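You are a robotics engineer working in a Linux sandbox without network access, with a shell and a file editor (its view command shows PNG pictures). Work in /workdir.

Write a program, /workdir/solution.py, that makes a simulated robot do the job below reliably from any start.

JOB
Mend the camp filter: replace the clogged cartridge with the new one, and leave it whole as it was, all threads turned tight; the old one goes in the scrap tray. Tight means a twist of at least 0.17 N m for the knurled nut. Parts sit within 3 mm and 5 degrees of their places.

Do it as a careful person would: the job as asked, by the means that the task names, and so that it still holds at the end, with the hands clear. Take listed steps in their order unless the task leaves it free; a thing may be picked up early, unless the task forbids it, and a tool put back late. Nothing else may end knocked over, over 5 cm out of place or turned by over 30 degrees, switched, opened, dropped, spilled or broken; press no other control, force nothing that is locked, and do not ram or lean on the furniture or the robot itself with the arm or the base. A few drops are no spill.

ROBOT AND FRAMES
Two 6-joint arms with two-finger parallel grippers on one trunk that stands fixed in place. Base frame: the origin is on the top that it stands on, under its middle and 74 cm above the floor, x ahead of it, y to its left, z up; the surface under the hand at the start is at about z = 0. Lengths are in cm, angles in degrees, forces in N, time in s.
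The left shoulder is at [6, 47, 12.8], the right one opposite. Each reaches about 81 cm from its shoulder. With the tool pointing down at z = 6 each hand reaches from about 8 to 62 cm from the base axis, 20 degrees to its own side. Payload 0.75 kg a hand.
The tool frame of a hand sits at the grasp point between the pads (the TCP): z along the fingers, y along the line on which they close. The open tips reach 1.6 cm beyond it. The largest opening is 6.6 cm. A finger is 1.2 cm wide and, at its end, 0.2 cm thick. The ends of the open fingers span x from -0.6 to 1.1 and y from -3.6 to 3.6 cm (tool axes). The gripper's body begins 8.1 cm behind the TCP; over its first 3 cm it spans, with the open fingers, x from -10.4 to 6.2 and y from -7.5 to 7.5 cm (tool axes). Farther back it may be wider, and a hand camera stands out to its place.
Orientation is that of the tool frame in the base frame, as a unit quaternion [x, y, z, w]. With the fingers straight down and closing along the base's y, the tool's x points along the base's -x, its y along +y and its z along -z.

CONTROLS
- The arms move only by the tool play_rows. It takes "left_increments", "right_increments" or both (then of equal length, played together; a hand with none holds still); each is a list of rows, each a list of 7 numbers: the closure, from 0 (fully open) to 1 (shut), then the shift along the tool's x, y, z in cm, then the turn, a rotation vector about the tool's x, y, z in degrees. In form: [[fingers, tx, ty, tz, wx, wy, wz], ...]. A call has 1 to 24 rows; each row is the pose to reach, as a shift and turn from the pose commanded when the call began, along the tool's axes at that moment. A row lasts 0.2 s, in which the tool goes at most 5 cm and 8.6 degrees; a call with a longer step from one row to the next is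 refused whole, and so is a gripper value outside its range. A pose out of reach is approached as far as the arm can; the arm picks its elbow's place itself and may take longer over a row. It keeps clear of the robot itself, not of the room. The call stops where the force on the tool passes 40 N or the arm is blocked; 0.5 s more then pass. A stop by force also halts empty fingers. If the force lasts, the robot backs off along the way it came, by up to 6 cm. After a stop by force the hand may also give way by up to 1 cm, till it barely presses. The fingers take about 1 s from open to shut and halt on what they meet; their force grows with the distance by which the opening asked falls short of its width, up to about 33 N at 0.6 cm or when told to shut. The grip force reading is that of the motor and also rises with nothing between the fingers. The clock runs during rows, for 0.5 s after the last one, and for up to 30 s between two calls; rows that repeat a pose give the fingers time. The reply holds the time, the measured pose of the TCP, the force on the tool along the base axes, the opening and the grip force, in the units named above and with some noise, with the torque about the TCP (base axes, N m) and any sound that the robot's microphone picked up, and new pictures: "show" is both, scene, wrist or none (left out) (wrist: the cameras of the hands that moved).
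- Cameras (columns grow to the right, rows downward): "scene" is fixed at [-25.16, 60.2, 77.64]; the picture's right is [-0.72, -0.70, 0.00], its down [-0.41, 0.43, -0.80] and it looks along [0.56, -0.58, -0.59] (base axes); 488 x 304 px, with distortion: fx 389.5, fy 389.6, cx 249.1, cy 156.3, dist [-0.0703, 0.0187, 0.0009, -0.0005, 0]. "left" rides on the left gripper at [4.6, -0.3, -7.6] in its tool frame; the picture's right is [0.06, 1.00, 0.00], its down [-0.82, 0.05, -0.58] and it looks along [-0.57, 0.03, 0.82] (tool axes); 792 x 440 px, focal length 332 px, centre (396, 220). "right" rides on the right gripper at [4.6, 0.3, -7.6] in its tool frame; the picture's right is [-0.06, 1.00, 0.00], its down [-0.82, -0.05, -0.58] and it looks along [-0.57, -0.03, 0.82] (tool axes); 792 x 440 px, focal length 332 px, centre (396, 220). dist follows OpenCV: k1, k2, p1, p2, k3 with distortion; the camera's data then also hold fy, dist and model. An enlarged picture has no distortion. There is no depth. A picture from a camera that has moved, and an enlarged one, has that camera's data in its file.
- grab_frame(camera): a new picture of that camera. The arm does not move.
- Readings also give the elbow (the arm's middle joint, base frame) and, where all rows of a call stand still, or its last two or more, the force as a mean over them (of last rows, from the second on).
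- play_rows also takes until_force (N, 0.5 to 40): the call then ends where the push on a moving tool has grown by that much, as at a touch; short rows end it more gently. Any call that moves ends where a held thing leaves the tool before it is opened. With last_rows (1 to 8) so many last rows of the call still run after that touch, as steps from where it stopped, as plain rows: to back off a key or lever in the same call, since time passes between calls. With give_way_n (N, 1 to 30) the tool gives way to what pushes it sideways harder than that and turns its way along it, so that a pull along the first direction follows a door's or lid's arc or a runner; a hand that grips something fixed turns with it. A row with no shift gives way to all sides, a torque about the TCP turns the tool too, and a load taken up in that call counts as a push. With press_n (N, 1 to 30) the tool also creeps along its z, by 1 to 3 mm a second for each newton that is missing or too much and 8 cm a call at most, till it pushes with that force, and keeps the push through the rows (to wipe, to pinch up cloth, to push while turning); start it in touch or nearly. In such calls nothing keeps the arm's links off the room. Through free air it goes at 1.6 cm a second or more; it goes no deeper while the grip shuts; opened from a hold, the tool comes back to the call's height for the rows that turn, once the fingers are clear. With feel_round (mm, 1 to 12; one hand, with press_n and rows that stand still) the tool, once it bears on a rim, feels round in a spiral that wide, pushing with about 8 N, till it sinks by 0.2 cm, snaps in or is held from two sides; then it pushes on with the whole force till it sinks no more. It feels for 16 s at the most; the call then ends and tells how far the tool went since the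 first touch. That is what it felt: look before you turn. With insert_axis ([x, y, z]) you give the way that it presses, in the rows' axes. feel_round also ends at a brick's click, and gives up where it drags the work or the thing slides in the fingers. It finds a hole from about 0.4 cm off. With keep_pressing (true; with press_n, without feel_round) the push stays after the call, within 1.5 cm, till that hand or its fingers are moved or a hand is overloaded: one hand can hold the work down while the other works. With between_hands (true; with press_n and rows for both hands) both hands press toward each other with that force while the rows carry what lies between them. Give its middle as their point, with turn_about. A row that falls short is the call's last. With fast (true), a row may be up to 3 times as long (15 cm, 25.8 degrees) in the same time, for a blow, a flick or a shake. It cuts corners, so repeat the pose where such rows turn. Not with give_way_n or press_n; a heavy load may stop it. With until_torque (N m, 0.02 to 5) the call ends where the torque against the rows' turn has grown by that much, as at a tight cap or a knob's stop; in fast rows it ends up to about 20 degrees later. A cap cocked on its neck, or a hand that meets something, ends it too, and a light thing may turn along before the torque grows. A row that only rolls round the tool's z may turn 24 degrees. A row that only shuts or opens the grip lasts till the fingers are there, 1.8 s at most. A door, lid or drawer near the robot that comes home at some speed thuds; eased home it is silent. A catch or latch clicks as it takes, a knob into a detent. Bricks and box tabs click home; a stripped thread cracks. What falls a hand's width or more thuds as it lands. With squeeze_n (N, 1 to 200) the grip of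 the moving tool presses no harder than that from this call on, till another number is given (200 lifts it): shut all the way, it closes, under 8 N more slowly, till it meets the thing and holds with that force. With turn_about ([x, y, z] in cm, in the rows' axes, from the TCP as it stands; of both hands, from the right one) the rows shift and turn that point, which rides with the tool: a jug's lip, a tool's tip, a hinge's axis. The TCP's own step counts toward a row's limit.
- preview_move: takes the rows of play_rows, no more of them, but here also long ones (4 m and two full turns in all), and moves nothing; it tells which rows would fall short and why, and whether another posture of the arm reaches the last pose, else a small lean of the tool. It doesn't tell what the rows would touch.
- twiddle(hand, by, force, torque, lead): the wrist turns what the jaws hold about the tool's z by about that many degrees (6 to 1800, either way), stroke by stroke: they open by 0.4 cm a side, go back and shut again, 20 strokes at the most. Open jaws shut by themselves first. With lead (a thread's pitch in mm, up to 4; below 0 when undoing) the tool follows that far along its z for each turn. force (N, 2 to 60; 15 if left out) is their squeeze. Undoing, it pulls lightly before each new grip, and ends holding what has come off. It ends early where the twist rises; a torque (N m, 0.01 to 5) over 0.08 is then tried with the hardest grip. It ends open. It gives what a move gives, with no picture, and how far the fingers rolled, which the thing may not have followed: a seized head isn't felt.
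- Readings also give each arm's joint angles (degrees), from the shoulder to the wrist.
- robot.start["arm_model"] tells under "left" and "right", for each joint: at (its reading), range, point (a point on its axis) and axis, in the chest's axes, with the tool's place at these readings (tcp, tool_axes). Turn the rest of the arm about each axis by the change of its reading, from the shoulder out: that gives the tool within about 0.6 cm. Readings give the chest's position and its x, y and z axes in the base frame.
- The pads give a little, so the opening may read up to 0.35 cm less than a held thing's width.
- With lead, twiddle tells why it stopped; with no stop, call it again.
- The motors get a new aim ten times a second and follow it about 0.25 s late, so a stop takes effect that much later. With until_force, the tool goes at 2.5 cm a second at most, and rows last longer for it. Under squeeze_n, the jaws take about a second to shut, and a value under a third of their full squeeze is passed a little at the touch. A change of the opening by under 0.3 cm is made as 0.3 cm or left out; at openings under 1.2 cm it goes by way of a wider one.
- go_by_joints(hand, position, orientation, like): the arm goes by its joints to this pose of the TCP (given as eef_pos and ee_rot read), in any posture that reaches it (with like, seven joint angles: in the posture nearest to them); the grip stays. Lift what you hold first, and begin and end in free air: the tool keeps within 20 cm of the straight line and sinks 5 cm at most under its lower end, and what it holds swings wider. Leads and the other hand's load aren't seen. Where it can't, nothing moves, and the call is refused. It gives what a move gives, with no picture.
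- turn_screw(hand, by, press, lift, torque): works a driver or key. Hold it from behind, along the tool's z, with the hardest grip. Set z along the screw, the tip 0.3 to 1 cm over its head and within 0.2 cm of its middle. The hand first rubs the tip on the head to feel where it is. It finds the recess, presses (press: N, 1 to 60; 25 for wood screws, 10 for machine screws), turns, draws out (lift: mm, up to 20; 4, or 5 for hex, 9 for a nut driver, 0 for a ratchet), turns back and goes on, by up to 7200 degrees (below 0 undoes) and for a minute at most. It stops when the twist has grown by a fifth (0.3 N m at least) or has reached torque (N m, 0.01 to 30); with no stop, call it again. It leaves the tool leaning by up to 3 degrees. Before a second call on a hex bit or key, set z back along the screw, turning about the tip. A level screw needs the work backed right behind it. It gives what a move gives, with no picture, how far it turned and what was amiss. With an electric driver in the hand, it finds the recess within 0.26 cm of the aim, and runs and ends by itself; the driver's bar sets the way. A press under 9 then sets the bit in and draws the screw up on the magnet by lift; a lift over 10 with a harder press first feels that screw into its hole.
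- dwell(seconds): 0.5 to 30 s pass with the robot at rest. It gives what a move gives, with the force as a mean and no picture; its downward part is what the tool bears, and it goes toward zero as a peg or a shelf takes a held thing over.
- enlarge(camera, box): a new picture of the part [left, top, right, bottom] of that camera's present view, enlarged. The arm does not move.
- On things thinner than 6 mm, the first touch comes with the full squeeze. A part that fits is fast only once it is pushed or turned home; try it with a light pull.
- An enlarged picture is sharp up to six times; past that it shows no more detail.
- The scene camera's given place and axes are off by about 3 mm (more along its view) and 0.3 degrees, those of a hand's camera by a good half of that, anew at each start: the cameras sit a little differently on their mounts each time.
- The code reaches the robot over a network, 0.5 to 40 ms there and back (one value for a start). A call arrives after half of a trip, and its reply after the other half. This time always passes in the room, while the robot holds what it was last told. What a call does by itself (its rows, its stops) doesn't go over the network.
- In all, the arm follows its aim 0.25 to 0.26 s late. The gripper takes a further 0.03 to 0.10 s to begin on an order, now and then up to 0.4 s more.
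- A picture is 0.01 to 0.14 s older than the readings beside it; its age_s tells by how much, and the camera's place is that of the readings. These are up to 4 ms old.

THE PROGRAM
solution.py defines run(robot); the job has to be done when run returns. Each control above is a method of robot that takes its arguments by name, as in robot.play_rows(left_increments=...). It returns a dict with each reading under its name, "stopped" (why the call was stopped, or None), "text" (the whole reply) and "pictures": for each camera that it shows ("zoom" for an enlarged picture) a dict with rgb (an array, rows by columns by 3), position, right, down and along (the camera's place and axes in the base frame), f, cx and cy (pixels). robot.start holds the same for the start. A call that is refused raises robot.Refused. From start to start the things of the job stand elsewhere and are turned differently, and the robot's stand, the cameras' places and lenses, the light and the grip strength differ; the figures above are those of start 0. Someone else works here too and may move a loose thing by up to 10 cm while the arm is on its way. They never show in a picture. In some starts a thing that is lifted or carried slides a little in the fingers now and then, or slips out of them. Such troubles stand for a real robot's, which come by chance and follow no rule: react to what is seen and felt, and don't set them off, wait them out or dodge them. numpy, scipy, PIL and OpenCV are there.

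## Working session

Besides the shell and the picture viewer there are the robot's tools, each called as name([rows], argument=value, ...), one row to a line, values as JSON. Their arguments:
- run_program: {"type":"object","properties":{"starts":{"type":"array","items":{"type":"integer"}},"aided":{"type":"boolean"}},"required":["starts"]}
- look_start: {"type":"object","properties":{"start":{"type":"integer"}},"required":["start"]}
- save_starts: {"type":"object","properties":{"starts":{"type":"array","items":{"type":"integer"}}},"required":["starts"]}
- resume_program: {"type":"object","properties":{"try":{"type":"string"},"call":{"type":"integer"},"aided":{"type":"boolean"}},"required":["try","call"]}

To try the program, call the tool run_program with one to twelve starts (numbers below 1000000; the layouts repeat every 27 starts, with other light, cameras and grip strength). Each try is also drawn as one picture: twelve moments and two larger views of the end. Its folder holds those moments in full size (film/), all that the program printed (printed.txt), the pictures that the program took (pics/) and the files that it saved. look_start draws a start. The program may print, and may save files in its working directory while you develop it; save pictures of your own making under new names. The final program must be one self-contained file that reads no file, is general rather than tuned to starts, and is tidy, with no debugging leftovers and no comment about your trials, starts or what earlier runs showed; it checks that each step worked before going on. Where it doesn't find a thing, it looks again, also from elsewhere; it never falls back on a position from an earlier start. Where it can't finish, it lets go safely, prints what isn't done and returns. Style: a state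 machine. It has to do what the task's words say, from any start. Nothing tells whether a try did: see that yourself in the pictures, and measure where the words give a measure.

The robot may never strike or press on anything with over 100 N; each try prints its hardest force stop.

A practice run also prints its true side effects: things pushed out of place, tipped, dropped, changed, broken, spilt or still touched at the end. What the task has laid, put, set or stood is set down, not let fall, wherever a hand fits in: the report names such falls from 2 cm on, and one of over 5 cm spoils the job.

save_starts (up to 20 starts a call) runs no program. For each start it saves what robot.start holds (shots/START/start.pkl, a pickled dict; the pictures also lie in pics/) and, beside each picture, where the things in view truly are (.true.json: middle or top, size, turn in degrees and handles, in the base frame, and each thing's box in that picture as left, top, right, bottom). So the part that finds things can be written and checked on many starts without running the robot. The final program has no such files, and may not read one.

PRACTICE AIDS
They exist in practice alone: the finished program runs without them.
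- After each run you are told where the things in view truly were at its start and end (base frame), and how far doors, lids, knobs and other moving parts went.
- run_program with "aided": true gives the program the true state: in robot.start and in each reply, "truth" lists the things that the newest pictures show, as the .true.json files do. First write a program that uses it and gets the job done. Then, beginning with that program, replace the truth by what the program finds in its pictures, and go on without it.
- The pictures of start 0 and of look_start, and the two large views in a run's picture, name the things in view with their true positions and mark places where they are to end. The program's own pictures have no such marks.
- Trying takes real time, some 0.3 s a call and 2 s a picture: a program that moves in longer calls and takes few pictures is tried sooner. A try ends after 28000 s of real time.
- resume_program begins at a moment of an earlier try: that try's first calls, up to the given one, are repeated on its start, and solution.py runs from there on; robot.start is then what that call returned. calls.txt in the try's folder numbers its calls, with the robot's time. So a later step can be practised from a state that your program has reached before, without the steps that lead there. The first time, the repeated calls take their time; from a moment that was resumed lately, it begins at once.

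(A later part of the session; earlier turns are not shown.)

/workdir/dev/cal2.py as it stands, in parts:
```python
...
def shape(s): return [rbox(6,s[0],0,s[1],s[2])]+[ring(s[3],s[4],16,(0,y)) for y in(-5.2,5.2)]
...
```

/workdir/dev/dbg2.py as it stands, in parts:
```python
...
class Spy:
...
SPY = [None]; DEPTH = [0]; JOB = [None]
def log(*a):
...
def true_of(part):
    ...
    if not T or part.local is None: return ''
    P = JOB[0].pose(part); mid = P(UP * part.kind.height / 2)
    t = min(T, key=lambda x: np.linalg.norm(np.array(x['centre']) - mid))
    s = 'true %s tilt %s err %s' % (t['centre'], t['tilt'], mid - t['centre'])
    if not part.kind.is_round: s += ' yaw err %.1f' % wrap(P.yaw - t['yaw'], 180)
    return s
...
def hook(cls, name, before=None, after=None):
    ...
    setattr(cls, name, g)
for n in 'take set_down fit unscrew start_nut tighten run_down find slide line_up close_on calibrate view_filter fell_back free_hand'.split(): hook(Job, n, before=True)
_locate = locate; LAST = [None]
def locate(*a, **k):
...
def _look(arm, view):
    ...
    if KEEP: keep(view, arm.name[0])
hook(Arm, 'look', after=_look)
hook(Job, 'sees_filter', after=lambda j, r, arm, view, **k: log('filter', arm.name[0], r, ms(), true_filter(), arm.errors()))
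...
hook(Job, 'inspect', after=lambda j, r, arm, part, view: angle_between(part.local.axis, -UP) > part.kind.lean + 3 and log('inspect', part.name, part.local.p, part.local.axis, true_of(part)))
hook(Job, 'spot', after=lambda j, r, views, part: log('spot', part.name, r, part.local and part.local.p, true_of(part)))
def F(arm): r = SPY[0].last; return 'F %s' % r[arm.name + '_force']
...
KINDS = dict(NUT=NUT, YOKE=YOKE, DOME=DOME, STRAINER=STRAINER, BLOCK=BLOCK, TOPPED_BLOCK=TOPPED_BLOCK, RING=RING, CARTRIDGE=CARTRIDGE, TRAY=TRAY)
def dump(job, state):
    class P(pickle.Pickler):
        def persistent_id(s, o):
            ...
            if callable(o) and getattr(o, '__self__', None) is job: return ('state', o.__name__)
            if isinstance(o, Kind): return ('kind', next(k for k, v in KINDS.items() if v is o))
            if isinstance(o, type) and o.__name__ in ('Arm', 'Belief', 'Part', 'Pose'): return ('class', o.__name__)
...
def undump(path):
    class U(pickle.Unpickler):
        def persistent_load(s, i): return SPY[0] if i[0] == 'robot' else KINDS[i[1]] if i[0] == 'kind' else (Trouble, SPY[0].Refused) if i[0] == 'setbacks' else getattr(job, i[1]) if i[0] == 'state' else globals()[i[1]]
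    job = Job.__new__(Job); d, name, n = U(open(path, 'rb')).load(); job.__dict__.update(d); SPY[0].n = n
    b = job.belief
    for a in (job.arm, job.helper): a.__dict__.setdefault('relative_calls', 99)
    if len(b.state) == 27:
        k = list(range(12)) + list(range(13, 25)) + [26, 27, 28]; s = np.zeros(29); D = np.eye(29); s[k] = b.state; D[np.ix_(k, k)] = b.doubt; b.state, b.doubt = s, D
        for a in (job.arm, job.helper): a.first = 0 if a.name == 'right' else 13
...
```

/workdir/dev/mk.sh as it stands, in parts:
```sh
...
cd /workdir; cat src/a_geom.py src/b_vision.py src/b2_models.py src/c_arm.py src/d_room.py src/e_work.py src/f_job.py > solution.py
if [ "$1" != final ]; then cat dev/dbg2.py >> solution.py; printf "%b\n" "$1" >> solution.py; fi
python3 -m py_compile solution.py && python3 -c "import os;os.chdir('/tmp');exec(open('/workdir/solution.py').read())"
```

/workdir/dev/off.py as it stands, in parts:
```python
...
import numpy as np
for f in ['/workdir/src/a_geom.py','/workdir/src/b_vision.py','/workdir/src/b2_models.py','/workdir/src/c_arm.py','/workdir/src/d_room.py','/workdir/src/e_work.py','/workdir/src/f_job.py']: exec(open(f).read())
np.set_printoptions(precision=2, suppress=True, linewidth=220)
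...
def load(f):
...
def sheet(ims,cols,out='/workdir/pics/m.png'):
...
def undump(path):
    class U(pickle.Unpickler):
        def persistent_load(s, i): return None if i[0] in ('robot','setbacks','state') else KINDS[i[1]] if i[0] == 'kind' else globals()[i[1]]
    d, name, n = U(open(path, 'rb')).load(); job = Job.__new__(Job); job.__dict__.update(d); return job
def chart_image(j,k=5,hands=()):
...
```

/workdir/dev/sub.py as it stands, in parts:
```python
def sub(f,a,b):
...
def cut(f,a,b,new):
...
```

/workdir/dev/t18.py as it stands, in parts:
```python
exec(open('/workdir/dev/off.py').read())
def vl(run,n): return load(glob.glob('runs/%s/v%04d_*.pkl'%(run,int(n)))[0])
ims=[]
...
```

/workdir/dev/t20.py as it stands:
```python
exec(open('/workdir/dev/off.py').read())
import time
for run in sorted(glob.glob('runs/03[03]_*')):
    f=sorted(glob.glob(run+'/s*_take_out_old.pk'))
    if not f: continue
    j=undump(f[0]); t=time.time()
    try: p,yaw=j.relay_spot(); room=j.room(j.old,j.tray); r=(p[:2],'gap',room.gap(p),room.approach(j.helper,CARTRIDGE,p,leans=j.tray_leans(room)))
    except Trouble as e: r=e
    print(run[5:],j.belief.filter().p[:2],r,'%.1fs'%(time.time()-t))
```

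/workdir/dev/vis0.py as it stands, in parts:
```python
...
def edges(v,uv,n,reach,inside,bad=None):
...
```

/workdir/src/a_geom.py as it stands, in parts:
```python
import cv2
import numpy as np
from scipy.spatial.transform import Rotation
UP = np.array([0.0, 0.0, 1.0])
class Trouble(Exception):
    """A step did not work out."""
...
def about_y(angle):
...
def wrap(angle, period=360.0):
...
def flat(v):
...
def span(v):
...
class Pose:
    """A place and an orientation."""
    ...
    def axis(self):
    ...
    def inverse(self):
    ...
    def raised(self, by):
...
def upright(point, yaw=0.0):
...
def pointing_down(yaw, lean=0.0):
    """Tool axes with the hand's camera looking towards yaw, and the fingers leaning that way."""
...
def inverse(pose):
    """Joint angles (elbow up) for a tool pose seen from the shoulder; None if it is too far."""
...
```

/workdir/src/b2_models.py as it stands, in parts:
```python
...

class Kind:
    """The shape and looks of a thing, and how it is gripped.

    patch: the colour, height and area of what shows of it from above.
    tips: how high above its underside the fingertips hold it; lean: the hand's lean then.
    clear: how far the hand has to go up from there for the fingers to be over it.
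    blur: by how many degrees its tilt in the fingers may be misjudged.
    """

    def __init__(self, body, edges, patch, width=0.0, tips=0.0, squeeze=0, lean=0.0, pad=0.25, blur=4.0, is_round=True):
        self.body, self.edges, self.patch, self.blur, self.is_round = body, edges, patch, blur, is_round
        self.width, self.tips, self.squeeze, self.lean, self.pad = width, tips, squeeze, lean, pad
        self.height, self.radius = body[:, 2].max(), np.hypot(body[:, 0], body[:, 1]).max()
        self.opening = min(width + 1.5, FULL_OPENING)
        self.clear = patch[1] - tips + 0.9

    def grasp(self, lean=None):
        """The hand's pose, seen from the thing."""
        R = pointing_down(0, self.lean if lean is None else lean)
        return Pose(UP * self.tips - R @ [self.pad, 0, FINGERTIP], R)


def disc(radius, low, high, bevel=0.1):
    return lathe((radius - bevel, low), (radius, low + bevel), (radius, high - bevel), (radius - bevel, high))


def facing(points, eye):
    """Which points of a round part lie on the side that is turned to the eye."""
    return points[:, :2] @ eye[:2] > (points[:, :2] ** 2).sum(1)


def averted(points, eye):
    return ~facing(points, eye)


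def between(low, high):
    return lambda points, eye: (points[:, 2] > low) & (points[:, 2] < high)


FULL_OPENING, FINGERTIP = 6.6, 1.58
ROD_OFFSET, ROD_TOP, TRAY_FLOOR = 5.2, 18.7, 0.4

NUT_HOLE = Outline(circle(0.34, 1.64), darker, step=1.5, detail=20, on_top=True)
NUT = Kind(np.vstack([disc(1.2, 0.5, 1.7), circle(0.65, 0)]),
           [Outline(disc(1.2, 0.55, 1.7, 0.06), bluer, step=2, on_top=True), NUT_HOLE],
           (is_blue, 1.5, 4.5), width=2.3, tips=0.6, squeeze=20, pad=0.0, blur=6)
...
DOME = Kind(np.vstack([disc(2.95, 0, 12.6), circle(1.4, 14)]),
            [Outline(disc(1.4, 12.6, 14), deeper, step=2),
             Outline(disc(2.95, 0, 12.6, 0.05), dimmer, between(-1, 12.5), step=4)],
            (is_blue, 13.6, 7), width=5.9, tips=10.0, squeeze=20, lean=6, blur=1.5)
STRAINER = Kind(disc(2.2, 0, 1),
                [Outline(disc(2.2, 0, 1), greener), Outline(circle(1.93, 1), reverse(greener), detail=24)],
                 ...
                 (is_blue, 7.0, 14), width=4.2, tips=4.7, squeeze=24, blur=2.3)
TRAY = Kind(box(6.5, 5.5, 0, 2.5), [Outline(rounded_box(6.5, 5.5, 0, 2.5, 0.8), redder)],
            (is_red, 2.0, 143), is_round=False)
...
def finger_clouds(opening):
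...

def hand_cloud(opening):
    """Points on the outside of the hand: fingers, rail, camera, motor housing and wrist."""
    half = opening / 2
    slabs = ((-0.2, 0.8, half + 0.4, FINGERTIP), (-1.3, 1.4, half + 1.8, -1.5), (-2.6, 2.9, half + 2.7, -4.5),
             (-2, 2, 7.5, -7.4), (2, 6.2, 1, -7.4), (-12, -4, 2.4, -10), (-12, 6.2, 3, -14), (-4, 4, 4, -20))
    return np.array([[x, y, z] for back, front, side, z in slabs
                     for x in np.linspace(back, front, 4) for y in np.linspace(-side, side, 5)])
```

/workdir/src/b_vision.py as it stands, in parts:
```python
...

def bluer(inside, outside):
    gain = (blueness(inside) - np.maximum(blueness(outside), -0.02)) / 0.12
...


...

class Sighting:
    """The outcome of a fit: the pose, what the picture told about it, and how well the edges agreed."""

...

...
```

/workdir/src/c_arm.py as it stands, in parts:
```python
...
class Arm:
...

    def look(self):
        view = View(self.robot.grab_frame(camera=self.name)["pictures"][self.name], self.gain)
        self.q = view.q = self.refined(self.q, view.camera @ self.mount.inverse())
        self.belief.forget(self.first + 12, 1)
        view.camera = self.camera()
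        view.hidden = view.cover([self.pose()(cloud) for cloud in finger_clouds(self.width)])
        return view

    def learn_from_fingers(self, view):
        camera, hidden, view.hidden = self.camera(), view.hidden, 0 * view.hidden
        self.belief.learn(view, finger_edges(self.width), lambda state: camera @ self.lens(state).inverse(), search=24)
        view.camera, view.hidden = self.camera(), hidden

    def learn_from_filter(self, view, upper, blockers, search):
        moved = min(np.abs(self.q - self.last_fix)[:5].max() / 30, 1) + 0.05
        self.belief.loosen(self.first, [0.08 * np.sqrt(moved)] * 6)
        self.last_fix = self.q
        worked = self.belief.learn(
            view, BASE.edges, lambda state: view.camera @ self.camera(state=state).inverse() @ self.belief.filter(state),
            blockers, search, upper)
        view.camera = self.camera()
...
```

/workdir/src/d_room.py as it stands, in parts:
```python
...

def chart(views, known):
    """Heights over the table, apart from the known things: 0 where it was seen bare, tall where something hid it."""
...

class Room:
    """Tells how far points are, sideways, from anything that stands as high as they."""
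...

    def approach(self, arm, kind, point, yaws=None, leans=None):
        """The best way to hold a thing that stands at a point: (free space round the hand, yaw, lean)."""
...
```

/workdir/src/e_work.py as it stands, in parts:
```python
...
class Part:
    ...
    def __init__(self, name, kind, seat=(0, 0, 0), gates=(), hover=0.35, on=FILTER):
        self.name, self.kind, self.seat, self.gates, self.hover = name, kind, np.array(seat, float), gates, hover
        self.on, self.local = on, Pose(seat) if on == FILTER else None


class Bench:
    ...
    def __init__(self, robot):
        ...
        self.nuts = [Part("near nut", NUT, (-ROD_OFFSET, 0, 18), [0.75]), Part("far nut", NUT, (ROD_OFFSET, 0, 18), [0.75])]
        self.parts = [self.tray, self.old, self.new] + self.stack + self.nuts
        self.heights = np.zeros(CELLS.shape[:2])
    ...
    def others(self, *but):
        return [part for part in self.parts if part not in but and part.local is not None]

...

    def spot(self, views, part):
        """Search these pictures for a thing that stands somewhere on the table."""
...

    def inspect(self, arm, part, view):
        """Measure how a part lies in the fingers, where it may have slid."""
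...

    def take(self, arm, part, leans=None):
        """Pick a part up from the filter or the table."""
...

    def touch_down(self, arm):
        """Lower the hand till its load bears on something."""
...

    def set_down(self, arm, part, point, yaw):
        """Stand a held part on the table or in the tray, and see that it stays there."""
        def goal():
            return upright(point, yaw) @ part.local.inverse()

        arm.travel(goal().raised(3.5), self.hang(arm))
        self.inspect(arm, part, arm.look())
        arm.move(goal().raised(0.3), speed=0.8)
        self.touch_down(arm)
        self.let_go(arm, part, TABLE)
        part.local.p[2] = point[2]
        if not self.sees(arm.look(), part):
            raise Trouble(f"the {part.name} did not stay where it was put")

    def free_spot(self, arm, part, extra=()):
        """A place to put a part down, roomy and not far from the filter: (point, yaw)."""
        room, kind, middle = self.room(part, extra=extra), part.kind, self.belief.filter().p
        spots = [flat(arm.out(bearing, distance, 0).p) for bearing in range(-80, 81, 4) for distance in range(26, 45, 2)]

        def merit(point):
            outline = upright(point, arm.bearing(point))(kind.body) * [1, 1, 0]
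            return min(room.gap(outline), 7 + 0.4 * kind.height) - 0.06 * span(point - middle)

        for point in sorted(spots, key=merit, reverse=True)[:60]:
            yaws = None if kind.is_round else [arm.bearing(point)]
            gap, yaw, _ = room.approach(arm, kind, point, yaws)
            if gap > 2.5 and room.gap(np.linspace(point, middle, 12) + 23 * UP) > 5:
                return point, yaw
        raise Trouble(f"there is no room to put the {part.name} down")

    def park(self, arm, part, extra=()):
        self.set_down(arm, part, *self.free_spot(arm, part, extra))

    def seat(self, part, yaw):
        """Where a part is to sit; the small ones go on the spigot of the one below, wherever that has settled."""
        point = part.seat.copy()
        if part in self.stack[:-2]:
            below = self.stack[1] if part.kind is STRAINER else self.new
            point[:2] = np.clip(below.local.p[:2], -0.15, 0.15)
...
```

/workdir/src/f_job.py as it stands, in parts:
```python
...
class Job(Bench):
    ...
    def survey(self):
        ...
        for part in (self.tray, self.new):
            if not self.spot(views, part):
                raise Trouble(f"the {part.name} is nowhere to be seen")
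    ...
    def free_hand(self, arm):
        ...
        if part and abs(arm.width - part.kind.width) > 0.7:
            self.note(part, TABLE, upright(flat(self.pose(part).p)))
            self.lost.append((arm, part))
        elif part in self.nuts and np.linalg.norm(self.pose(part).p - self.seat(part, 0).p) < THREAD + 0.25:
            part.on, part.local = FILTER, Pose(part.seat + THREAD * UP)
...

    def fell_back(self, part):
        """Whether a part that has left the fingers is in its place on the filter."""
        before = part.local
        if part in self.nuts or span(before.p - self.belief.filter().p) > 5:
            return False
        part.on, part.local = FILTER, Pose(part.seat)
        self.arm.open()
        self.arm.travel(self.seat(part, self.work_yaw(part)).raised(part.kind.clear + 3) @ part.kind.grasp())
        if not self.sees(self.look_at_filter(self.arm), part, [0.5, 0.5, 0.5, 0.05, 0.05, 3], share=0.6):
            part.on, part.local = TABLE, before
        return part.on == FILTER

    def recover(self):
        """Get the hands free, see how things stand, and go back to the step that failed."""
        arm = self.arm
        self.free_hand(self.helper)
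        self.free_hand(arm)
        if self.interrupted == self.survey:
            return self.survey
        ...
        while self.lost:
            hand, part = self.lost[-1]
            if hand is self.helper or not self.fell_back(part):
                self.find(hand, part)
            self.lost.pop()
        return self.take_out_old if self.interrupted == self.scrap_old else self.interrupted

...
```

resume_program(try="033_start8", call=356, aided=true)

```text
start 8: the program ran to its end; ended at 695 s after 182 calls; force stops 0; side effects: none; picture: runs/035_start8/film.png
truly, at the start (base frame, cm): new cartridge middle [31.0, -28.6, 4.3], turned -55.0 degrees; carbon block middle [32.0, -10.0, 13.2], turned -90.0 degrees; strainer disc middle [32.0, -10.0, 14.5], turned -90.0 degrees; filter dome middle [32.0, -10.0, 10.0], turned -90.0 degrees; yoke bar middle [32.0, -10.0, 17.5], turned -90.0 degrees; knurled nut middle [32.0, -4.8, 18.8], turned -90.0 degrees; knurled nut middle [32.0, -15.2, 18.8], turned -90.0 degrees; clogged cartridge middle [32.0, -10.0, 8.1], turned -90.0 degrees; scrap top [33.0, 17.0, 0.4], turned -90.0 degrees; filter base middle [32.0, -10.0, 9.4], turned -90.0 degrees; filter leaflet middle [53.9, 24.2, 13.3], turned -96.0 degrees; scrap tray middle [33.0, 17.0, 1.3], turned -90.0 degrees
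truly, at the end (base frame, cm): new cartridge middle [27.7, -31.8, 4.3], turned -62.0 degrees; seal ring middle [11.0, -12.6, 0.4], turned -45.0 degrees; carbon block middle [48.1, -39.6, 1.6], turned -135.0 degrees; strainer disc middle [46.7, -32.8, 0.5], turned 159.0 degrees; filter dome middle [35.8, -56.4, 3.0], turned 175.0 degrees; yoke bar middle [46.2, -27.1, 0.5], turned -157.0 degrees; knurled nut middle [16.4, -23.0, 0.9], turned -3.0 degrees; clogged cartridge middle [33.1, 17.2, 4.7], turned -81.0 degrees; scrap top [33.0, 17.0, 0.4], turned -90.0 degrees; filter leaflet middle [53.9, 24.2, 13.3], turned -96.0 degrees; scrap tray middle [33.0, 17.0, 1.3], turned -90.0 degrees
```

```bash
cd /workdir && grep "RESULT\|Trace\|Error\|REFUSED" runs/035_start8/log.txt | cut -c1-260
```

```text
[379 518s] RESULT knurled nut dropped at [ 15.2  -10.14   0.  ] {'name': 'knurled nut', 'centre': [16.4, -23.0, 0.9], 'size': [2.4, 2.4, 1.7], 'yaw': -3.0, 'tilt': 0, 'foot_top_z': [0.0, 1.7]}
[381 520s] RESULT view 381
[383 520s] RESULT view 383
[386 524s] RESULT view 386
[389 527s] RESULT trouble there is no room for the hand at the far nut
[412 558s] RESULT seal ring dropped at [ 15.2  -10.14   0.  ] {'name': 'seal ring', 'centre': [11.0, -12.6, 0.4], 'size': [3.8, 3.8, 0.8], 'yaw': -45.0, 'tilt': 0, 'foot_top_z': [0.0, 0.8]}
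[414 559s] RESULT view 414
[416 560s] RESULT view 416
[419 564s] RESULT view 419
[439 590s] RESULT yoke bar dropped at [ 46.21 -29.11   0.  ] {'name': 'yoke bar', 'centre': [46.2, -27.1, 0.5], 'size': [13.2, 2.6, 1.0], 'yaw': -157.0, 'tilt': 0, 'foot_top_z': [0.0, 1.0]}
[441 592s] RESULT view 441
[443 593s] RESULT view 443
[446 597s] RESULT view 446
[466 620s] RESULT carbon block dropped at [ 47.6  -41.16   0.  ] {'name': 'carbon block', 'centre': [48.1, -39.6, 1.6], 'size': [4.4, 4.4, 3.2], 'yaw': -135.0, 'tilt': 0, 'foot_top_z': [0.0, 3.2]}
[468 622s] RESULT view 468
[470 623s] RESULT view 470
[473 627s] RESULT view 473
[474 627s] RESULT strainer disc dropped at [ 47.6  -41.16   0.  ] {'name': 'strainer disc', 'centre': [46.7, -32.8, 0.5], 'size': [4.4, 4.4, 1.0], 'yaw': 159.0, 'tilt': 180, 'foot_top_z': [0.0, 1.0]}
[477 630s] RESULT view 477
[479 631s] RESULT view 479
[482 635s] RESULT view 482
[502 659s] RESULT new cartridge dropped at [ 28.06 -33.23   0.  ] {'name': 'new cartridge', 'centre': [27.7, -31.8, 4.3], 'size': [4.2, 4.2, 8.6], 'yaw': -62.0, 'tilt': 0, 'foot_top_z': [0.0, 8.6]}
[504 660s] RESULT view 504
[506 661s] RESULT view 506
[509 664s] RESULT view 509
[531 690s] RESULT filter dome dropped at [ 35.94 -49.1    0.  ] {'name': 'filter dome', 'centre': [35.8, -56.4, 3.0], 'size': [5.9, 5.9, 14.0], 'yaw': 175.0, 'tilt': 90, 'foot_top_z': [-1.1, 7.1]}
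[533 691s] RESULT view 533
[535 692s] RESULT view 535
[538 695s] RESULT view 538
```

```bash
cd /workdir && cat > dev/t21.py <<'EOF'
exec(open('/workdir/dev/off.py').read())
def vl(run,n): return load(glob.glob('runs/%s/v%04d_*.pkl'%(run,int(n)))[0])
ims=[]
for a in sys.argv[1:]:
    run,n,name,r=a.split(':'); v=vl(run,n); T=v.truth[name.replace('_',' ')][0]; c=np.array(T['centre']); px=v.project(c); R=float(r)*v.f/v.depth(c)
    im=np.clip(v.image,0,255).astype(np.uint8); s=int(2*R); big=cv2.resize(cv2.getRectSubPix(im,(s,s),tuple(float(x) for x in px)),(380,380),interpolation=cv2.INTER_CUBIC)
    cv2.putText(big,a[4:],(4,14),0,.45,(255,0,255),1); ims.append(big)
sheet(ims,3)
EOF
grep "new cartridge.*tilt 90" runs/033_start17/log.txt | grep sees | cut -c1-12 | tr '\n' ' '; python3 - <<'EOF'
exec(open('/workdir/dev/off.py').read())
for f in sorted(glob.glob('runs/033_start17/v04[2-9]*')):
    v=load(f); T=v.truth.get('new cartridge')
    if T: print(f[-11:],v.project(np.array(T[0]['centre'])).round(),v.depth(np.array(T[0]['centre'])).round(),end='; ')
EOF
```

```text
[424 568s]   [426 570s]   [428 571s]   [430 573s]   [432 576s]   [434 578s]   [436 580s]   [438 581s]   [440 583s]   [442 585s]   [455 598s]   [457 599s]   [459 600s]   [461 602s]   [463 605s]   [465 607s]   [467 609s]   [469 611s]   [471 613s]   [473 614s]   [486 627s]   [488 628s]   [490 630s]   [492 632s]   [494 634s]   [496 636s]   [498 638s]   [500 640s]   [502 642s]   [504 644s]   v0422_r.pkl [701. -30.] 25.0; v0424_r.pkl [518.  60.] 27.0; v0426_r.pkl [503. 166.] 33.0; v0428_r.pkl [406. 140.] 31.0; v0430_r.pkl [625.  69.] 27.0; v0432_r.pkl [1086. -731.] 16.0; v0434_r.pkl [ 22282. -32569.] -10.0; v0436_r.pkl [ 1717. -1225.] 8.0; v0438_r.pkl [ 824. -120.] 27.0; v0440_r.pkl [610. 112.] 35.0; v0442_r.pkl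 [ 739. -225.] 20.0; v0453_r.pkl [707. -31.] 25.0; v0455_r.pkl [518.  61.] 27.0; v0457_r.pkl [503. 167.] 33.0; v0459_r.pkl [403. 141.] 31.0; v0461_r.pkl [626.  68.] 27.0; v0463_r.pkl [1083. -726.] 16.0; v0465_r.pkl [ 22283. -32559.] -10.0; v0467_r.pkl [ 1711. -1211.] 8.0; v0469_r.pkl [ 818. -117.] 27.0; v0471_r.pkl [611. 110.] 35.0; v0473_r.pkl [ 737. -230.] 20.0; v0484_r.pkl [706. -30.] 25.0; v0486_r.pkl [518.  59.] 27.0; v0488_r.pkl [503. 169.] 33.0; v0490_r.pkl [404. 140.] 31.0; v0492_r.pkl [624.  71.] 28.0; v0494_r.pkl [1087. -736.] 16.0; v0496_r.pkl [ 22388. -32512.] -10.0; v0498_r.pkl [ 1693. -1208.] 8.0; 
```

```bash
cd /workdir && python3 dev/t21.py 033_start17:424:new_cartridge:7 033_start17:428:new_cartridge:7 035_start8:533:filter_dome:10 035_start8:535:filter_dome:10 035_start8:538:filter_dome:9 035_start8:473:carbon_block:3.5 035_start8:468:carbon_block:3.5 035_start8:482:strainer_disc:3 035_start8:477:strainer_disc:3
```

```text
(no output)
```

View /workdir/pics/m.png

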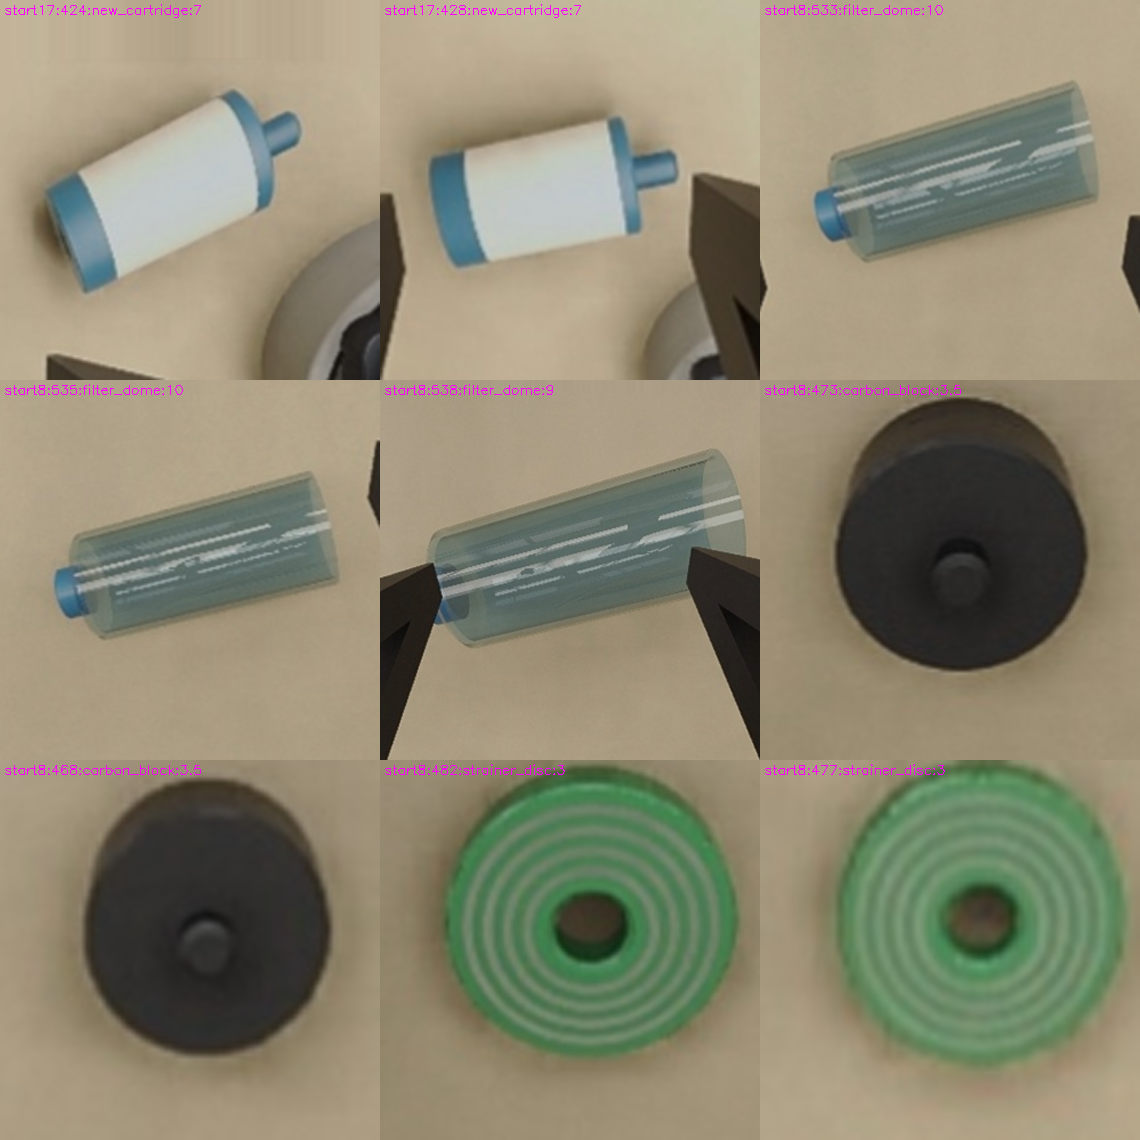

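```bash
cd /workdir && cat > /tmp/ed5.py <<'EOF'
import sys; sys.path.insert(0,'/workdir/dev')
from sub import *
# ---- vision
sub('src/b_vision.py','''def bluer(inside, outside):''','''def as_black(inside, outside):
    return np.where(is_dark(outside), np.nan, blacker(inside, outside))


def bluer(inside, outside):''')
sub('src/b_vision.py','''class Sighting:''','''class Tipped:
    """An edge of a thing that lies in the pose rest."""

    def __init__(self, edge, rest):
        self.edge, self.rest, self.test, self.on_top = edge, rest, edge.test, False

    def trace(self, view, pose):
        points, normals = self.edge.trace(view, pose @ self.rest)
        return self.rest(points), normals


class Sighting:''')
# ---- models
cut('src/b2_models.py','''class Kind:''','''def disc(''','''class Kind:
    """The shape and looks of a thing, and how it is gripped.

    patch: the colour, height and area of what shows of it from above.
    tips: how high above its underside the fingertips hold it; lean: the hand's lean then.
    clear: how far the hand has to go up from there for the fingers to be over it.
    blur: by how many degrees its tilt in the fingers may be misjudged.
    """
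    tilt, bite, mark = 0, 0.0, np.zeros(3)

    def __init__(self, body, edges, patch, width=0.0, tips=0.0, squeeze=0, lean=0.0, pad=0.25, blur=4.0, is_round=True):
        self.body, self.edges, self.patch, self.blur, self.is_round = body, edges, patch, blur, is_round
        self.width, self.tips, self.squeeze, self.lean, self.pad = width, tips, squeeze, lean, pad
        self.height, self.radius = body[:, 2].max(), np.hypot(body[:, 0], body[:, 1]).max()
        self.opening = min(width + 1.5, FULL_OPENING)
        self.clear = patch[1] - tips + 0.9
        self.standing = self

    def grasp(self, lean=None):
        """The hand's pose, seen from the thing."""
        R = pointing_down(0, self.lean if lean is None else lean)
        height = max(self.tips + self.bite, 0.15 - self.bite * R[2, 2] + 0.45 * abs(R[0, 2]))
        return Pose(UP * height - R @ [self.pad, 0, FINGERTIP - self.bite], R)

    def attitudes(self):
        """All the ways in which the thing may lie after a fall."""
        kind = self.standing
        if kind is TOPPED_BLOCK:
            return [kind] + BLOCK.attitudes()
        return [kind] + [Fallen(kind, tilt) for tilt in (TUMBLES[kind].tilts if kind in TUMBLES else ())]


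class Fallen(Kind):
    """A round thing that has tipped towards x. The origin is under the point of its axis at which it is gripped."""

    def __init__(self, standing, tilt):
        tumble = TUMBLES[standing]
        pivot = Pose(R=about_y(tilt)) @ Pose(-tumble.grip * UP)
        level = -pivot(standing.body)[:, 2].min()
        self.tilt, self.bite, self.rest = tilt, tumble.bite, pivot.raised(level)
        self.mark = self.rest(tumble.mark * UP)
        super().__init__(self.rest(standing.body), [Tipped(edge, self.rest) for edge in tumble.edges],
                         (standing.patch[0], self.mark[2], 0.65 * standing.patch[2]),
                         standing.width, level - tumble.bite, standing.squeeze, is_round=tilt == 180)
        self.standing, self.clear = standing, self.height - self.tips + 0.9

    def righted(self):
        """The next attitude on the way to standing."""
        return Fallen(self.standing, np.sign(self.tilt) * (90 if abs(self.tilt) > 100 else TUMBLES[self.standing].rights_at))


''')
sub('src/b2_models.py','''def between(low, high):''','''def from_above(points, eye):
    return points[:, 2] < eye[2]


def from_below(points, eye):
    return points[:, 2] > eye[2]


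def between(low, high):''')
sub('src/b2_models.py','''NUT_HOLE = Outline(circle(0.34, 1.64), darker, step=1.5, detail=20, on_top=True)''','''NUT_HOLE = Outline(circle(0.34, 1.64), darker, from_above, step=1.5, detail=20, on_top=True)''')
sub('src/b2_models.py','''TRAY = Kind(''','''
# How a round thing looks from any side; the tilts at which it rests; where on its axis it is gripped, and how far the
# fingers reach past that; where on its axis its colour is; the tilt from which it drops upright by itself.
Tumble = namedtuple("Tumble", "edges tilts grip bite mark rights_at")
TUMBLES = {
    NUT: Tumble([Outline(disc(1.2, 0.5, 1.7, 0.06), bluer, step=2), Outline(disc(0.65, 0, 0.5, 0.03), bluer, step=2),
                 NUT_HOLE, Outline(circle(0.34, 0.06), darker, from_below, step=1.5, detail=20)],
                (42, 90, 180), 1.05, 0.45, 1.0, 0),
    DOME: Tumble(DOME.edges, (90,), 9.0, 1.4, 13.3, 0),
    STRAINER: Tumble(STRAINER.edges[:1], (90,), 0.5, 0.5, 0.5, 35),
    BLOCK: Tumble(BLOCK.edges + [Outline(disc(0.5, 2.4, 3.2), as_black, step=1.5)], (90, 155), 1.3, 0.8, 1.3, 15),
    RING: Tumble(RING.edges, (90,), 0.4, 0.5, 0.4, 35),
    CARTRIDGE: Tumble([Outline(disc(2.1, 0, 1.25), bluer, between(-1, 1.1), step=2),
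                       Outline(disc(2.1, 6.4, 7.0), bluer, between(6.55, 8), step=2),
                       Outline(disc(0.58, 7.0, 8.6, 0.2), bluer, between(7.3, 9), step=2),
                       Outline(circle(2.05, 1.25), differs, facing), Outline(circle(2.05, 6.4), differs, facing),
                       CARTRIDGE.edges[-1]], (90,), 4.5, 1.2, 0.6, 0)}

TRAY = Kind(''')
sub('src/a_geom.py','import cv2\n','from collections import namedtuple\n\nimport cv2\n')
cut('src/b2_models.py','''def hand_cloud(''',None,'''def hand_cloud(opening):
    """Points on the outside of the hand: fingers, rail, camera, motor housing and wrist."""
    half = opening / 2
    fingers = [[x, side * (half + y), z] for back, front, thick, z in ((-0.2, 0.8, 0.4, FINGERTIP), (-1.3, 1.4, 1.8, -1.5))
               for x in (back, front) for y in (0, thick) for side in (-1, 1)]
    slabs = ((-2.6, 2.9, half + 2.7, -4.5), (-2, 2, 7.5, -7.4), (2, 6.2, 1, -7.4),
             (-12, -4, 2.4, -10), (-12, 6.2, 3, -14), (-4, 4, 4, -20))
    return np.array(fingers + [[x, y, z] for back, front, side, z in slabs
                               for x in np.linspace(back, front, 4) for y in np.linspace(-side, side, 5)])
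''')
# ---- arm
cut('src/c_arm.py','''    def look(self):''','''    def learn_from_fingers''','''    def look(self):
        view = View(self.robot.grab_frame(camera=self.name)["pictures"][self.name], self.gain)
        self.q = self.refined(self.q, view.camera @ self.mount.inverse())
        self.belief.forget(self.first + 12, 1)
        return self.placed(view)

    def zoom(self, view, point, reach):
        """An enlarged part of the present view that shows so many cm round a point."""
        size = np.array(view.image.shape[1::-1])
        half = np.minimum(reach * view.f / max(view.depth(point), 5), size / 2 - 1)
        middle = np.clip(view.project(point), half, size - half)
        box = [int(v) for v in np.r_[middle - half, middle + half]]
        return self.placed(View(self.robot.enlarge(camera=self.name, box=box)["pictures"]["zoom"], self.gain))

    def placed(self, view):
        view.q, view.camera = self.q, self.camera()
        view.hidden = view.cover([self.pose()(cloud) for cloud in finger_clouds(self.width)])
        return view

''')
# ---- room
cut('src/d_room.py','''    def approach(self''',None,'''    def clearance(self, arm, kind, point, yaw, lean):
        """The free space round the hand that holds a thing at a point; -inf if the arm cannot hold it so."""
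        hand = upright(point, yaw) @ kind.grasp(lean)
        postures = arm.joints(hand), arm.joints(hand.raised(3))
        if any(q is None or q[4] < 12 for q in postures) or not clears_table(kind, lean):
            return -np.inf
        return min(self.gap(hand(hand_cloud(kind.opening))), 3.5)

    def approach(self, arm, kind, point, yaws=None, leans=None):
        """The best way to hold a thing that stands at a point: (free space round the hand, yaw, lean)."""
        bearing = arm.bearing(point)
        best, best_score = (-np.inf, bearing, kind.lean), -np.inf
        for lean in leans or [kind.lean]:
            for yaw in yaws or bearing + np.array([0, 20, -20, 40, -40, 65, -65, 90, -90, 120, -120]):
                gap = self.clearance(arm, kind, point, yaw, lean)
                score = gap - 0.01 * abs(wrap(yaw - bearing)) - 0.02 * abs(lean)
                if score > best_score:
                    best, best_score = (gap, yaw, lean), score
                if gap == 3.5:
                    break
        return best
''')
sub('src/d_room.py','''class Room:''','''def clears_table(kind, lean):
    """Whether the body of the hand stays off the table when it holds a thing with this lean."""
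    cloud = hand_cloud(kind.opening)
    return kind.grasp(lean)(cloud[cloud[:, 2] < -4])[:, 2].min() > 0.9


class Room:''')
EOF
python3 /tmp/ed5.py
cat > /tmp/ed6.py <<'EOF'
import sys; sys.path.insert(0,'/workdir/dev')
from sub import *
sub('src/e_work.py','''        self.on, self.local = on, Pose(seat) if on == FILTER else None
''','''        self.on, self.local, self.has_fallen = on, Pose(seat) if on == FILTER else None, False
''')
cut('src/e_work.py','''    def spot(self''','''    def inspect(self''','''    def guesses(self, view, part, kind):
        """Poses on the table that would explain a patch of the thing's colour."""
        colour, z, area = kind.patch
        blockers = self.clouds(part) if colour is is_red else self.clouds(part, self.tray)
        for guess, size, _ in view.patches(colour, z, blockers):
            if 0.35 * area < size < 2.2 * area and height_at(self.heights, guess.p) < TALL:
                for spin in range(0, 360, 20) if kind.tilt and not kind.is_round else [0]:
                    yield guess @ upright(0 * UP, spin) @ Pose(-flat(kind.mark))

    def spot(self, views, part, kinds):
        """Search these pictures for a thing that lies somewhere on the table, in one of these attitudes."""
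        best, best_score = None, 0
        for view in views:
            for kind in kinds:
                spread = [1, 1, 0.15, 0.05, 0.05, 0.05 if kind.is_round else 10]
                for guess in self.guesses(view, part, kind):
                    sight = locate(view, kind.edges, guess, spread, search=14, reaches=(10, 6, 4, 2.5, 2))
                    score = sight.share * sight.matched ** 0.25
                    if sight.sure and sight.share > 0.6 and score > best_score:
                        best, best_score = (kind, sight.pose), score
        if best:
            part.kind, part.on, part.local = best[0], TABLE, best[1]
        return bool(best)

    @staticmethod
    def lookouts(arm, aside=0.0):
        """Poses from which the arm sees its side of the table."""
        inward = -np.sign(arm.shoulder[1])
        return [arm.out(inward * (bearing - aside), 23 + 0.2 * lean + 0.3 * aside, 30, lean)
                for bearing, lean in ((0, -8), (0, 20), (35, 20), (35, -8), (68, -8), (68, 24))]

    @staticmethod
    def close_lookouts(arm, point):
        for aside, back in ((0, 5), (0, 15), (15, 10), (-15, 10)):
            near = np.clip(arm.distance(point) - back, 22, 46)
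            bearing = np.clip(arm.bearing(point) + aside, -100, 100)
            pose = arm.out(bearing, near, 24, np.clip(2 * (arm.distance(point) - back - near), -20, 30))
            if span(pose.p) > 13:
                yield pose

    def search(self, arm, point):
        """Poses from which to look for a thing that was last at a point: close by, then all round."""
        wide = [arm.out(bearing, distance, 30, lean) for bearing in (-70, -25, 25, 70)
                for distance, lean in ((20, -16), (30, 8), (41, 22))]
        return list(self.close_lookouts(arm, point)) + sorted(wide, key=lambda pose: span(pose([-4, 0, 15]) - point))

    def examine(self, arm, part, kinds):
        """Make sure of a thing that was spotted, and of how it lies, in an enlarged picture from close by."""
        point = self.pose(part)(part.kind.patch[1] * UP)
        for lookout in list(self.close_lookouts(arm, point))[1:]:
            arm.travel(lookout, self.hang(arm))
            if self.spot([arm.zoom(arm.look(), point, max(10, 2 * part.kind.radius))], part, kinds):
                return True
        return False

    def find(self, arm, part):
        """Look for a thing on the table: where it should be, then from one place after the other."""
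        before, kinds = (part.kind, part.local), part.kind.attitudes()
        for lookout in self.search(arm, self.pose(part).p):
            arm.travel(lookout, self.hang(arm))
            view = arm.look()
            if not part.has_fallen and self.sees(view, part, share=0.65):
                return
            if self.spot([view], part, kinds) and self.examine(arm, part, kinds):
                part.has_fallen = False
                return self.note_split(part)
            part.kind, part.local = before
        raise Trouble(f"the {part.name} is nowhere to be seen")

    def note_split(self, part):
        """The strainer rides on the carbon block; once it has come off, it is a part of its own."""
        if part.kind.standing is BLOCK and self.strainer not in self.parts:
            self.strainer.local, self.strainer.has_fallen = upright(flat(self.pose(part).p)), True
            self.stack.insert(2, self.strainer)
            self.parts.append(self.strainer)

''')
sub('src/e_work.py','''        self.parts = [self.tray''','''        self.strainer = Part("strainer disc", STRAINER, (0, 0, 14), [0.8], on=TABLE)
        self.parts = [self.tray''')
sub('src/e_work.py','''if part not in but and part.local is not None]''','''if part not in but and part.local is not None and not part.has_fallen]''')
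cut('src/e_work.py','''    def take(self''','''    def touch_down''','''    def pick(self, arm, part, yaw, lean=None):
        """Grip a part and lift it clear of everything."""
        was_on_filter = part.on == FILTER
        guided = part.gates[0] + part.hover + 0.2 if was_on_filter else 1.0
        self.note(part, arm, self.close_on(arm, part, yaw, lean))
        arm.move(arm.pose().raised(guided), speed=0.3 + 0.05 * guided)
        if was_on_filter:
            self.belief.filter_moved(0.05, 0.2)
        self.inspect(arm, part, arm.look())
        arm.rise(self.hang(arm))

    def take(self, arm, part, leans=None):
        """Pick a part up from the filter or the table. If it has fallen over or is hemmed in, that is put right first."""
        if part.on == FILTER:
            return self.pick(arm, part, self.work_yaw(part))
        for _ in range(7):
            self.find(arm, part)
            pose = self.pose(part)
            yaws = None if part.kind.is_round else [pose.yaw, pose.yaw + 180]
            gap, yaw, lean = self.room(part).approach(arm, part.kind, pose.p, yaws, leans)
            if gap > 0 and part.kind is part.kind.standing:
                return self.pick(arm, part, yaw, lean)
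            self.put_right(arm, part)
        raise Trouble(f"the {part.name} cannot be stood up")

    def put_right(self, arm, part):
        """Move a part to a roomy place. One that has fallen over is turned towards standing, if the hand can lean so far."""
        room, pose, options = self.room(part), self.pose(part), []
        for spin in (0, 180):
            kind = Fallen(part.kind.standing, -part.kind.tilt) if spin and part.kind.tilt % 180 else part.kind
            for end in [kind] + ([kind.righted()] if kind.tilt else []):
                turning = kind.tilt - end.tilt
                leans = [lean for lean in range(-60, 71, 10) if clears_table(end, lean + turning)]
                gap, yaw, lean = room.approach(arm, kind, pose.p, None if kind.is_round else [pose.yaw + spin], leans)
                if leans and gap > 0:
                    merit = min(gap, 2) + 3 * bool(turning) - 0.02 * max(abs(lean), abs(lean + turning))
                    options.append((merit, kind, yaw, lean, end, lean + turning))
        if not options:
            raise Trouble(f"there is no room for the hand at the {part.name}")
        _, part.kind, yaw, lean, end, end_lean = max(options, key=lambda option: option[0])
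        part.local = upright(pose.p, yaw)
        self.pick(arm, part, yaw, lean)
        if end is not part.kind:
            part.kind, part.local = end, part.local @ part.kind.rest @ end.rest.inverse()
        self.park(arm, part)

''')
cut('src/e_work.py','''    def set_down(self''','''    def seat(self''','''    def set_down(self, arm, part, point, yaw):
        """Put a held part on the table or in the tray, and see that it stays there."""
        def goal():
            return upright(point, yaw) @ part.local.inverse()

        fallen = part.kind is not part.kind.standing
        arm.travel(goal().raised(3.5), max(self.hang(arm), goal().p[2] + 3 * fallen))
        self.inspect(arm, part, arm.look())
        arm.move(goal().raised(0.3), speed=0.8)
        self.touch_down(arm)
        self.let_go(arm, part, TABLE)
        part.local.p[2], part.has_fallen = point[2], fallen
        if not fallen and not self.sees(arm.look(), part):
            raise Trouble(f"the {part.name} did not stay where it was put")

    def free_spot(self, arm, part, extra=()):
        """A place to put a held part down, roomy and not far from the filter: (point, yaw)."""
        room, kind, middle = self.room(part, extra=extra), part.kind, self.belief.filter().p
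        spots = [flat(arm.out(bearing, distance, 0).p) for bearing in range(-80, 81, 4) for distance in range(26, 45, 2)]
        hand = part.local.inverse()
        lean = np.degrees(np.arctan2(span(hand.axis) * np.sign(hand.axis[0]), -hand.axis[2]))
        fallen = kind is not kind.standing

        def merit(point):
            outline = upright(point, arm.bearing(point))(kind.body) * [1, 1, 0]
            return min(room.gap(outline), 7 + 0.4 * kind.height + 6 * fallen) - 0.06 * span(point - middle)

        for point in sorted(spots, key=merit, reverse=True):
            asides = [90, -90, 65, -65] if fallen else [0] if not kind.is_round else []
            gap, yaw, _ = room.approach(arm, kind, point, [arm.bearing(point) + aside for aside in asides], [lean])
            if gap > 2.5 and room.gap(np.linspace(point, middle, 12) + 23 * UP) > 5 and room.gap(point) > kind.radius + 1:
                return point, yaw
        raise Trouble(f"there is no room to put the {part.name} down")

    def park(self, arm, part, extra=()):
        self.set_down(arm, part, *self.free_spot(arm, part, extra))

''')
sub('src/d_room.py','''def chart(views''','''def height_at(heights, point):
    x, y = np.clip(np.round(point - CELLS[0, 0])[:2].astype(int), 0, np.subtract(heights.shape, 1))
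    return heights[x, y]


def chart(views''')
sub('src/f_job.py','if not self.spot(views, part):','if not self.spot(views, part, [part.kind]):')
sub('src/f_job.py','''            self.note(part, TABLE, upright(flat(self.pose(part).p)))
''','''            self.note(part, TABLE, upright(flat(self.pose(part).p)))
            part.has_fallen = True
''')
cut('src/f_job.py','''    def fell_back''','''    def recover''','''    def fell_back(self, part):
        """Whether a part that has left the fingers is in its place on the filter."""
        before = part.kind, TABLE, part.local
        if part in self.nuts or span(part.local.p - self.belief.filter().p) > 5:
            return False
        self.arm.open()
        self.arm.travel(self.seat(part, self.work_yaw(part)).raised(part.kind.clear + 3) @ part.kind.grasp())
        view = self.look_at_filter(self.arm)
        for kind in part.kind.attitudes():
            part.kind, part.on, part.local = kind, FILTER, Pose(part.seat)
            if not kind.tilt and self.sees(view, part, share=0.6) and self.sits(part):
                part.has_fallen = False
                self.note_split(part)
                return True
        part.kind, part.on, part.local = before
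        return False

''')
sub('src/f_job.py','''            hand, part = self.lost[-1]
            if hand is self.helper or not self.fell_back(part):
                self.find(hand, part)
            self.lost.pop()
''','''            hand, part = self.lost.pop()
            if hand is self.helper or not self.fell_back(part):
                self.take(hand, part)
''')
sub('dev/dbg2.py',"""            if isinstance(o, Kind): return""","""            if isinstance(o, Fallen): return ('fallen', next(k for k, v in KINDS.items() if v is o.standing), float(o.tilt))
            if isinstance(o, Kind): return""")
sub('dev/dbg2.py',"""return SPY[0] if i[0] == 'robot' else""","""return SPY[0] if i[0] == 'robot' else Fallen(KINDS[i[1]], i[2]) if i[0] == 'fallen' else""")
sub('dev/dbg2.py',"""    b = job.belief
""","""    b = job.belief
    for p in job.parts: p.__dict__.setdefault('has_fallen', False)
    job.__dict__.setdefault('strainer', Part("strainer disc", STRAINER, (0, 0, 14), [0.8], on=TABLE))
""")
sub('dev/dbg2.py',"'take set_down fit","'take put_right examine set_down fit")
sub('dev/dbg2.py',"""after=lambda j, r, views, part: log('spot', part.name, r,""","""after=lambda j, r, views, part, kinds: log('spot', part.name, r, 'as', part.kind.tilt, part.local and '%.0f' % part.local.yaw,""")
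sub('dev/dbg2.py',"hook(Arm, 'look', after=_look)","hook(Arm, 'placed', after=lambda a, r, v: _look(a, r))")
sub('dev/dbg2.py',"P = JOB[0].pose(part); mid = P(UP * part.kind.height / 2)","P = JOB[0].pose(part) @ getattr(part.kind, 'rest', Pose()); mid = P(UP * part.kind.standing.height / 2)")
sub('dev/dbg2.py',"if not part.kind.is_round: s +=","if not part.kind.standing.is_round: s +=")
sub('dev/off.py',"""return None if i[0] in ('robot','setbacks','state') else""","""return None if i[0] in ('robot','setbacks','state') else Fallen(KINDS[i[1]], i[2]) if i[0] == 'fallen' else""")
sub('dev/off.py',"job.__dict__.update(d); return job","job.__dict__.update(d); [p.__dict__.setdefault('has_fallen', False) for p in job.parts]; return job")
EOF
python3 /tmp/ed6.py; dev/mk.sh ""; python3 dev/t20.py | sed 's/np.float64//g; s/\(\.[0-9]\)[0-9]*/\1/g; s/array//' | grep -v ", 0))"
```

```text
030_start0 [ 22.7 -10.5] (([16.,  9.]), 'gap', 7.5, (3.5, (-75.2), 15)) 0.4s
030_start1 [21.9  -9.7] (([16.,  9.]), 'gap', 6.5, (3.5, (-75.2), 30)) 0.3s
030_start18 [27.9 -6.4] (([16.,  9.]), 'gap', 7.0, (3.5, (-75.2), 15)) 0.5s
030_start3 [26.5 -5.8] (([16.,  9.]), 'gap', 5.2, (3.5, (-95.2), 15)) 0.3s
030_start9 [21.7 -4.7] (([40., -5.]), 'gap', 11.5, (3.5, (-36.8), 15)) 0.4s
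033_start11 [22.3 -4.9] (([12.,  9.]), 'gap', 4.8, (3.0, (-81.0), 30)) 0.2s
033_start23 [26.7 -5.8] (([42., -3.]), 'gap', 8.5, (3.5, (-54.2), 15)) 0.4s
033_start25 [28.2 -6.5] (([16.,  9.]), 'gap', 7.4, (3.5, (-75.2), 15)) 0.5s
```

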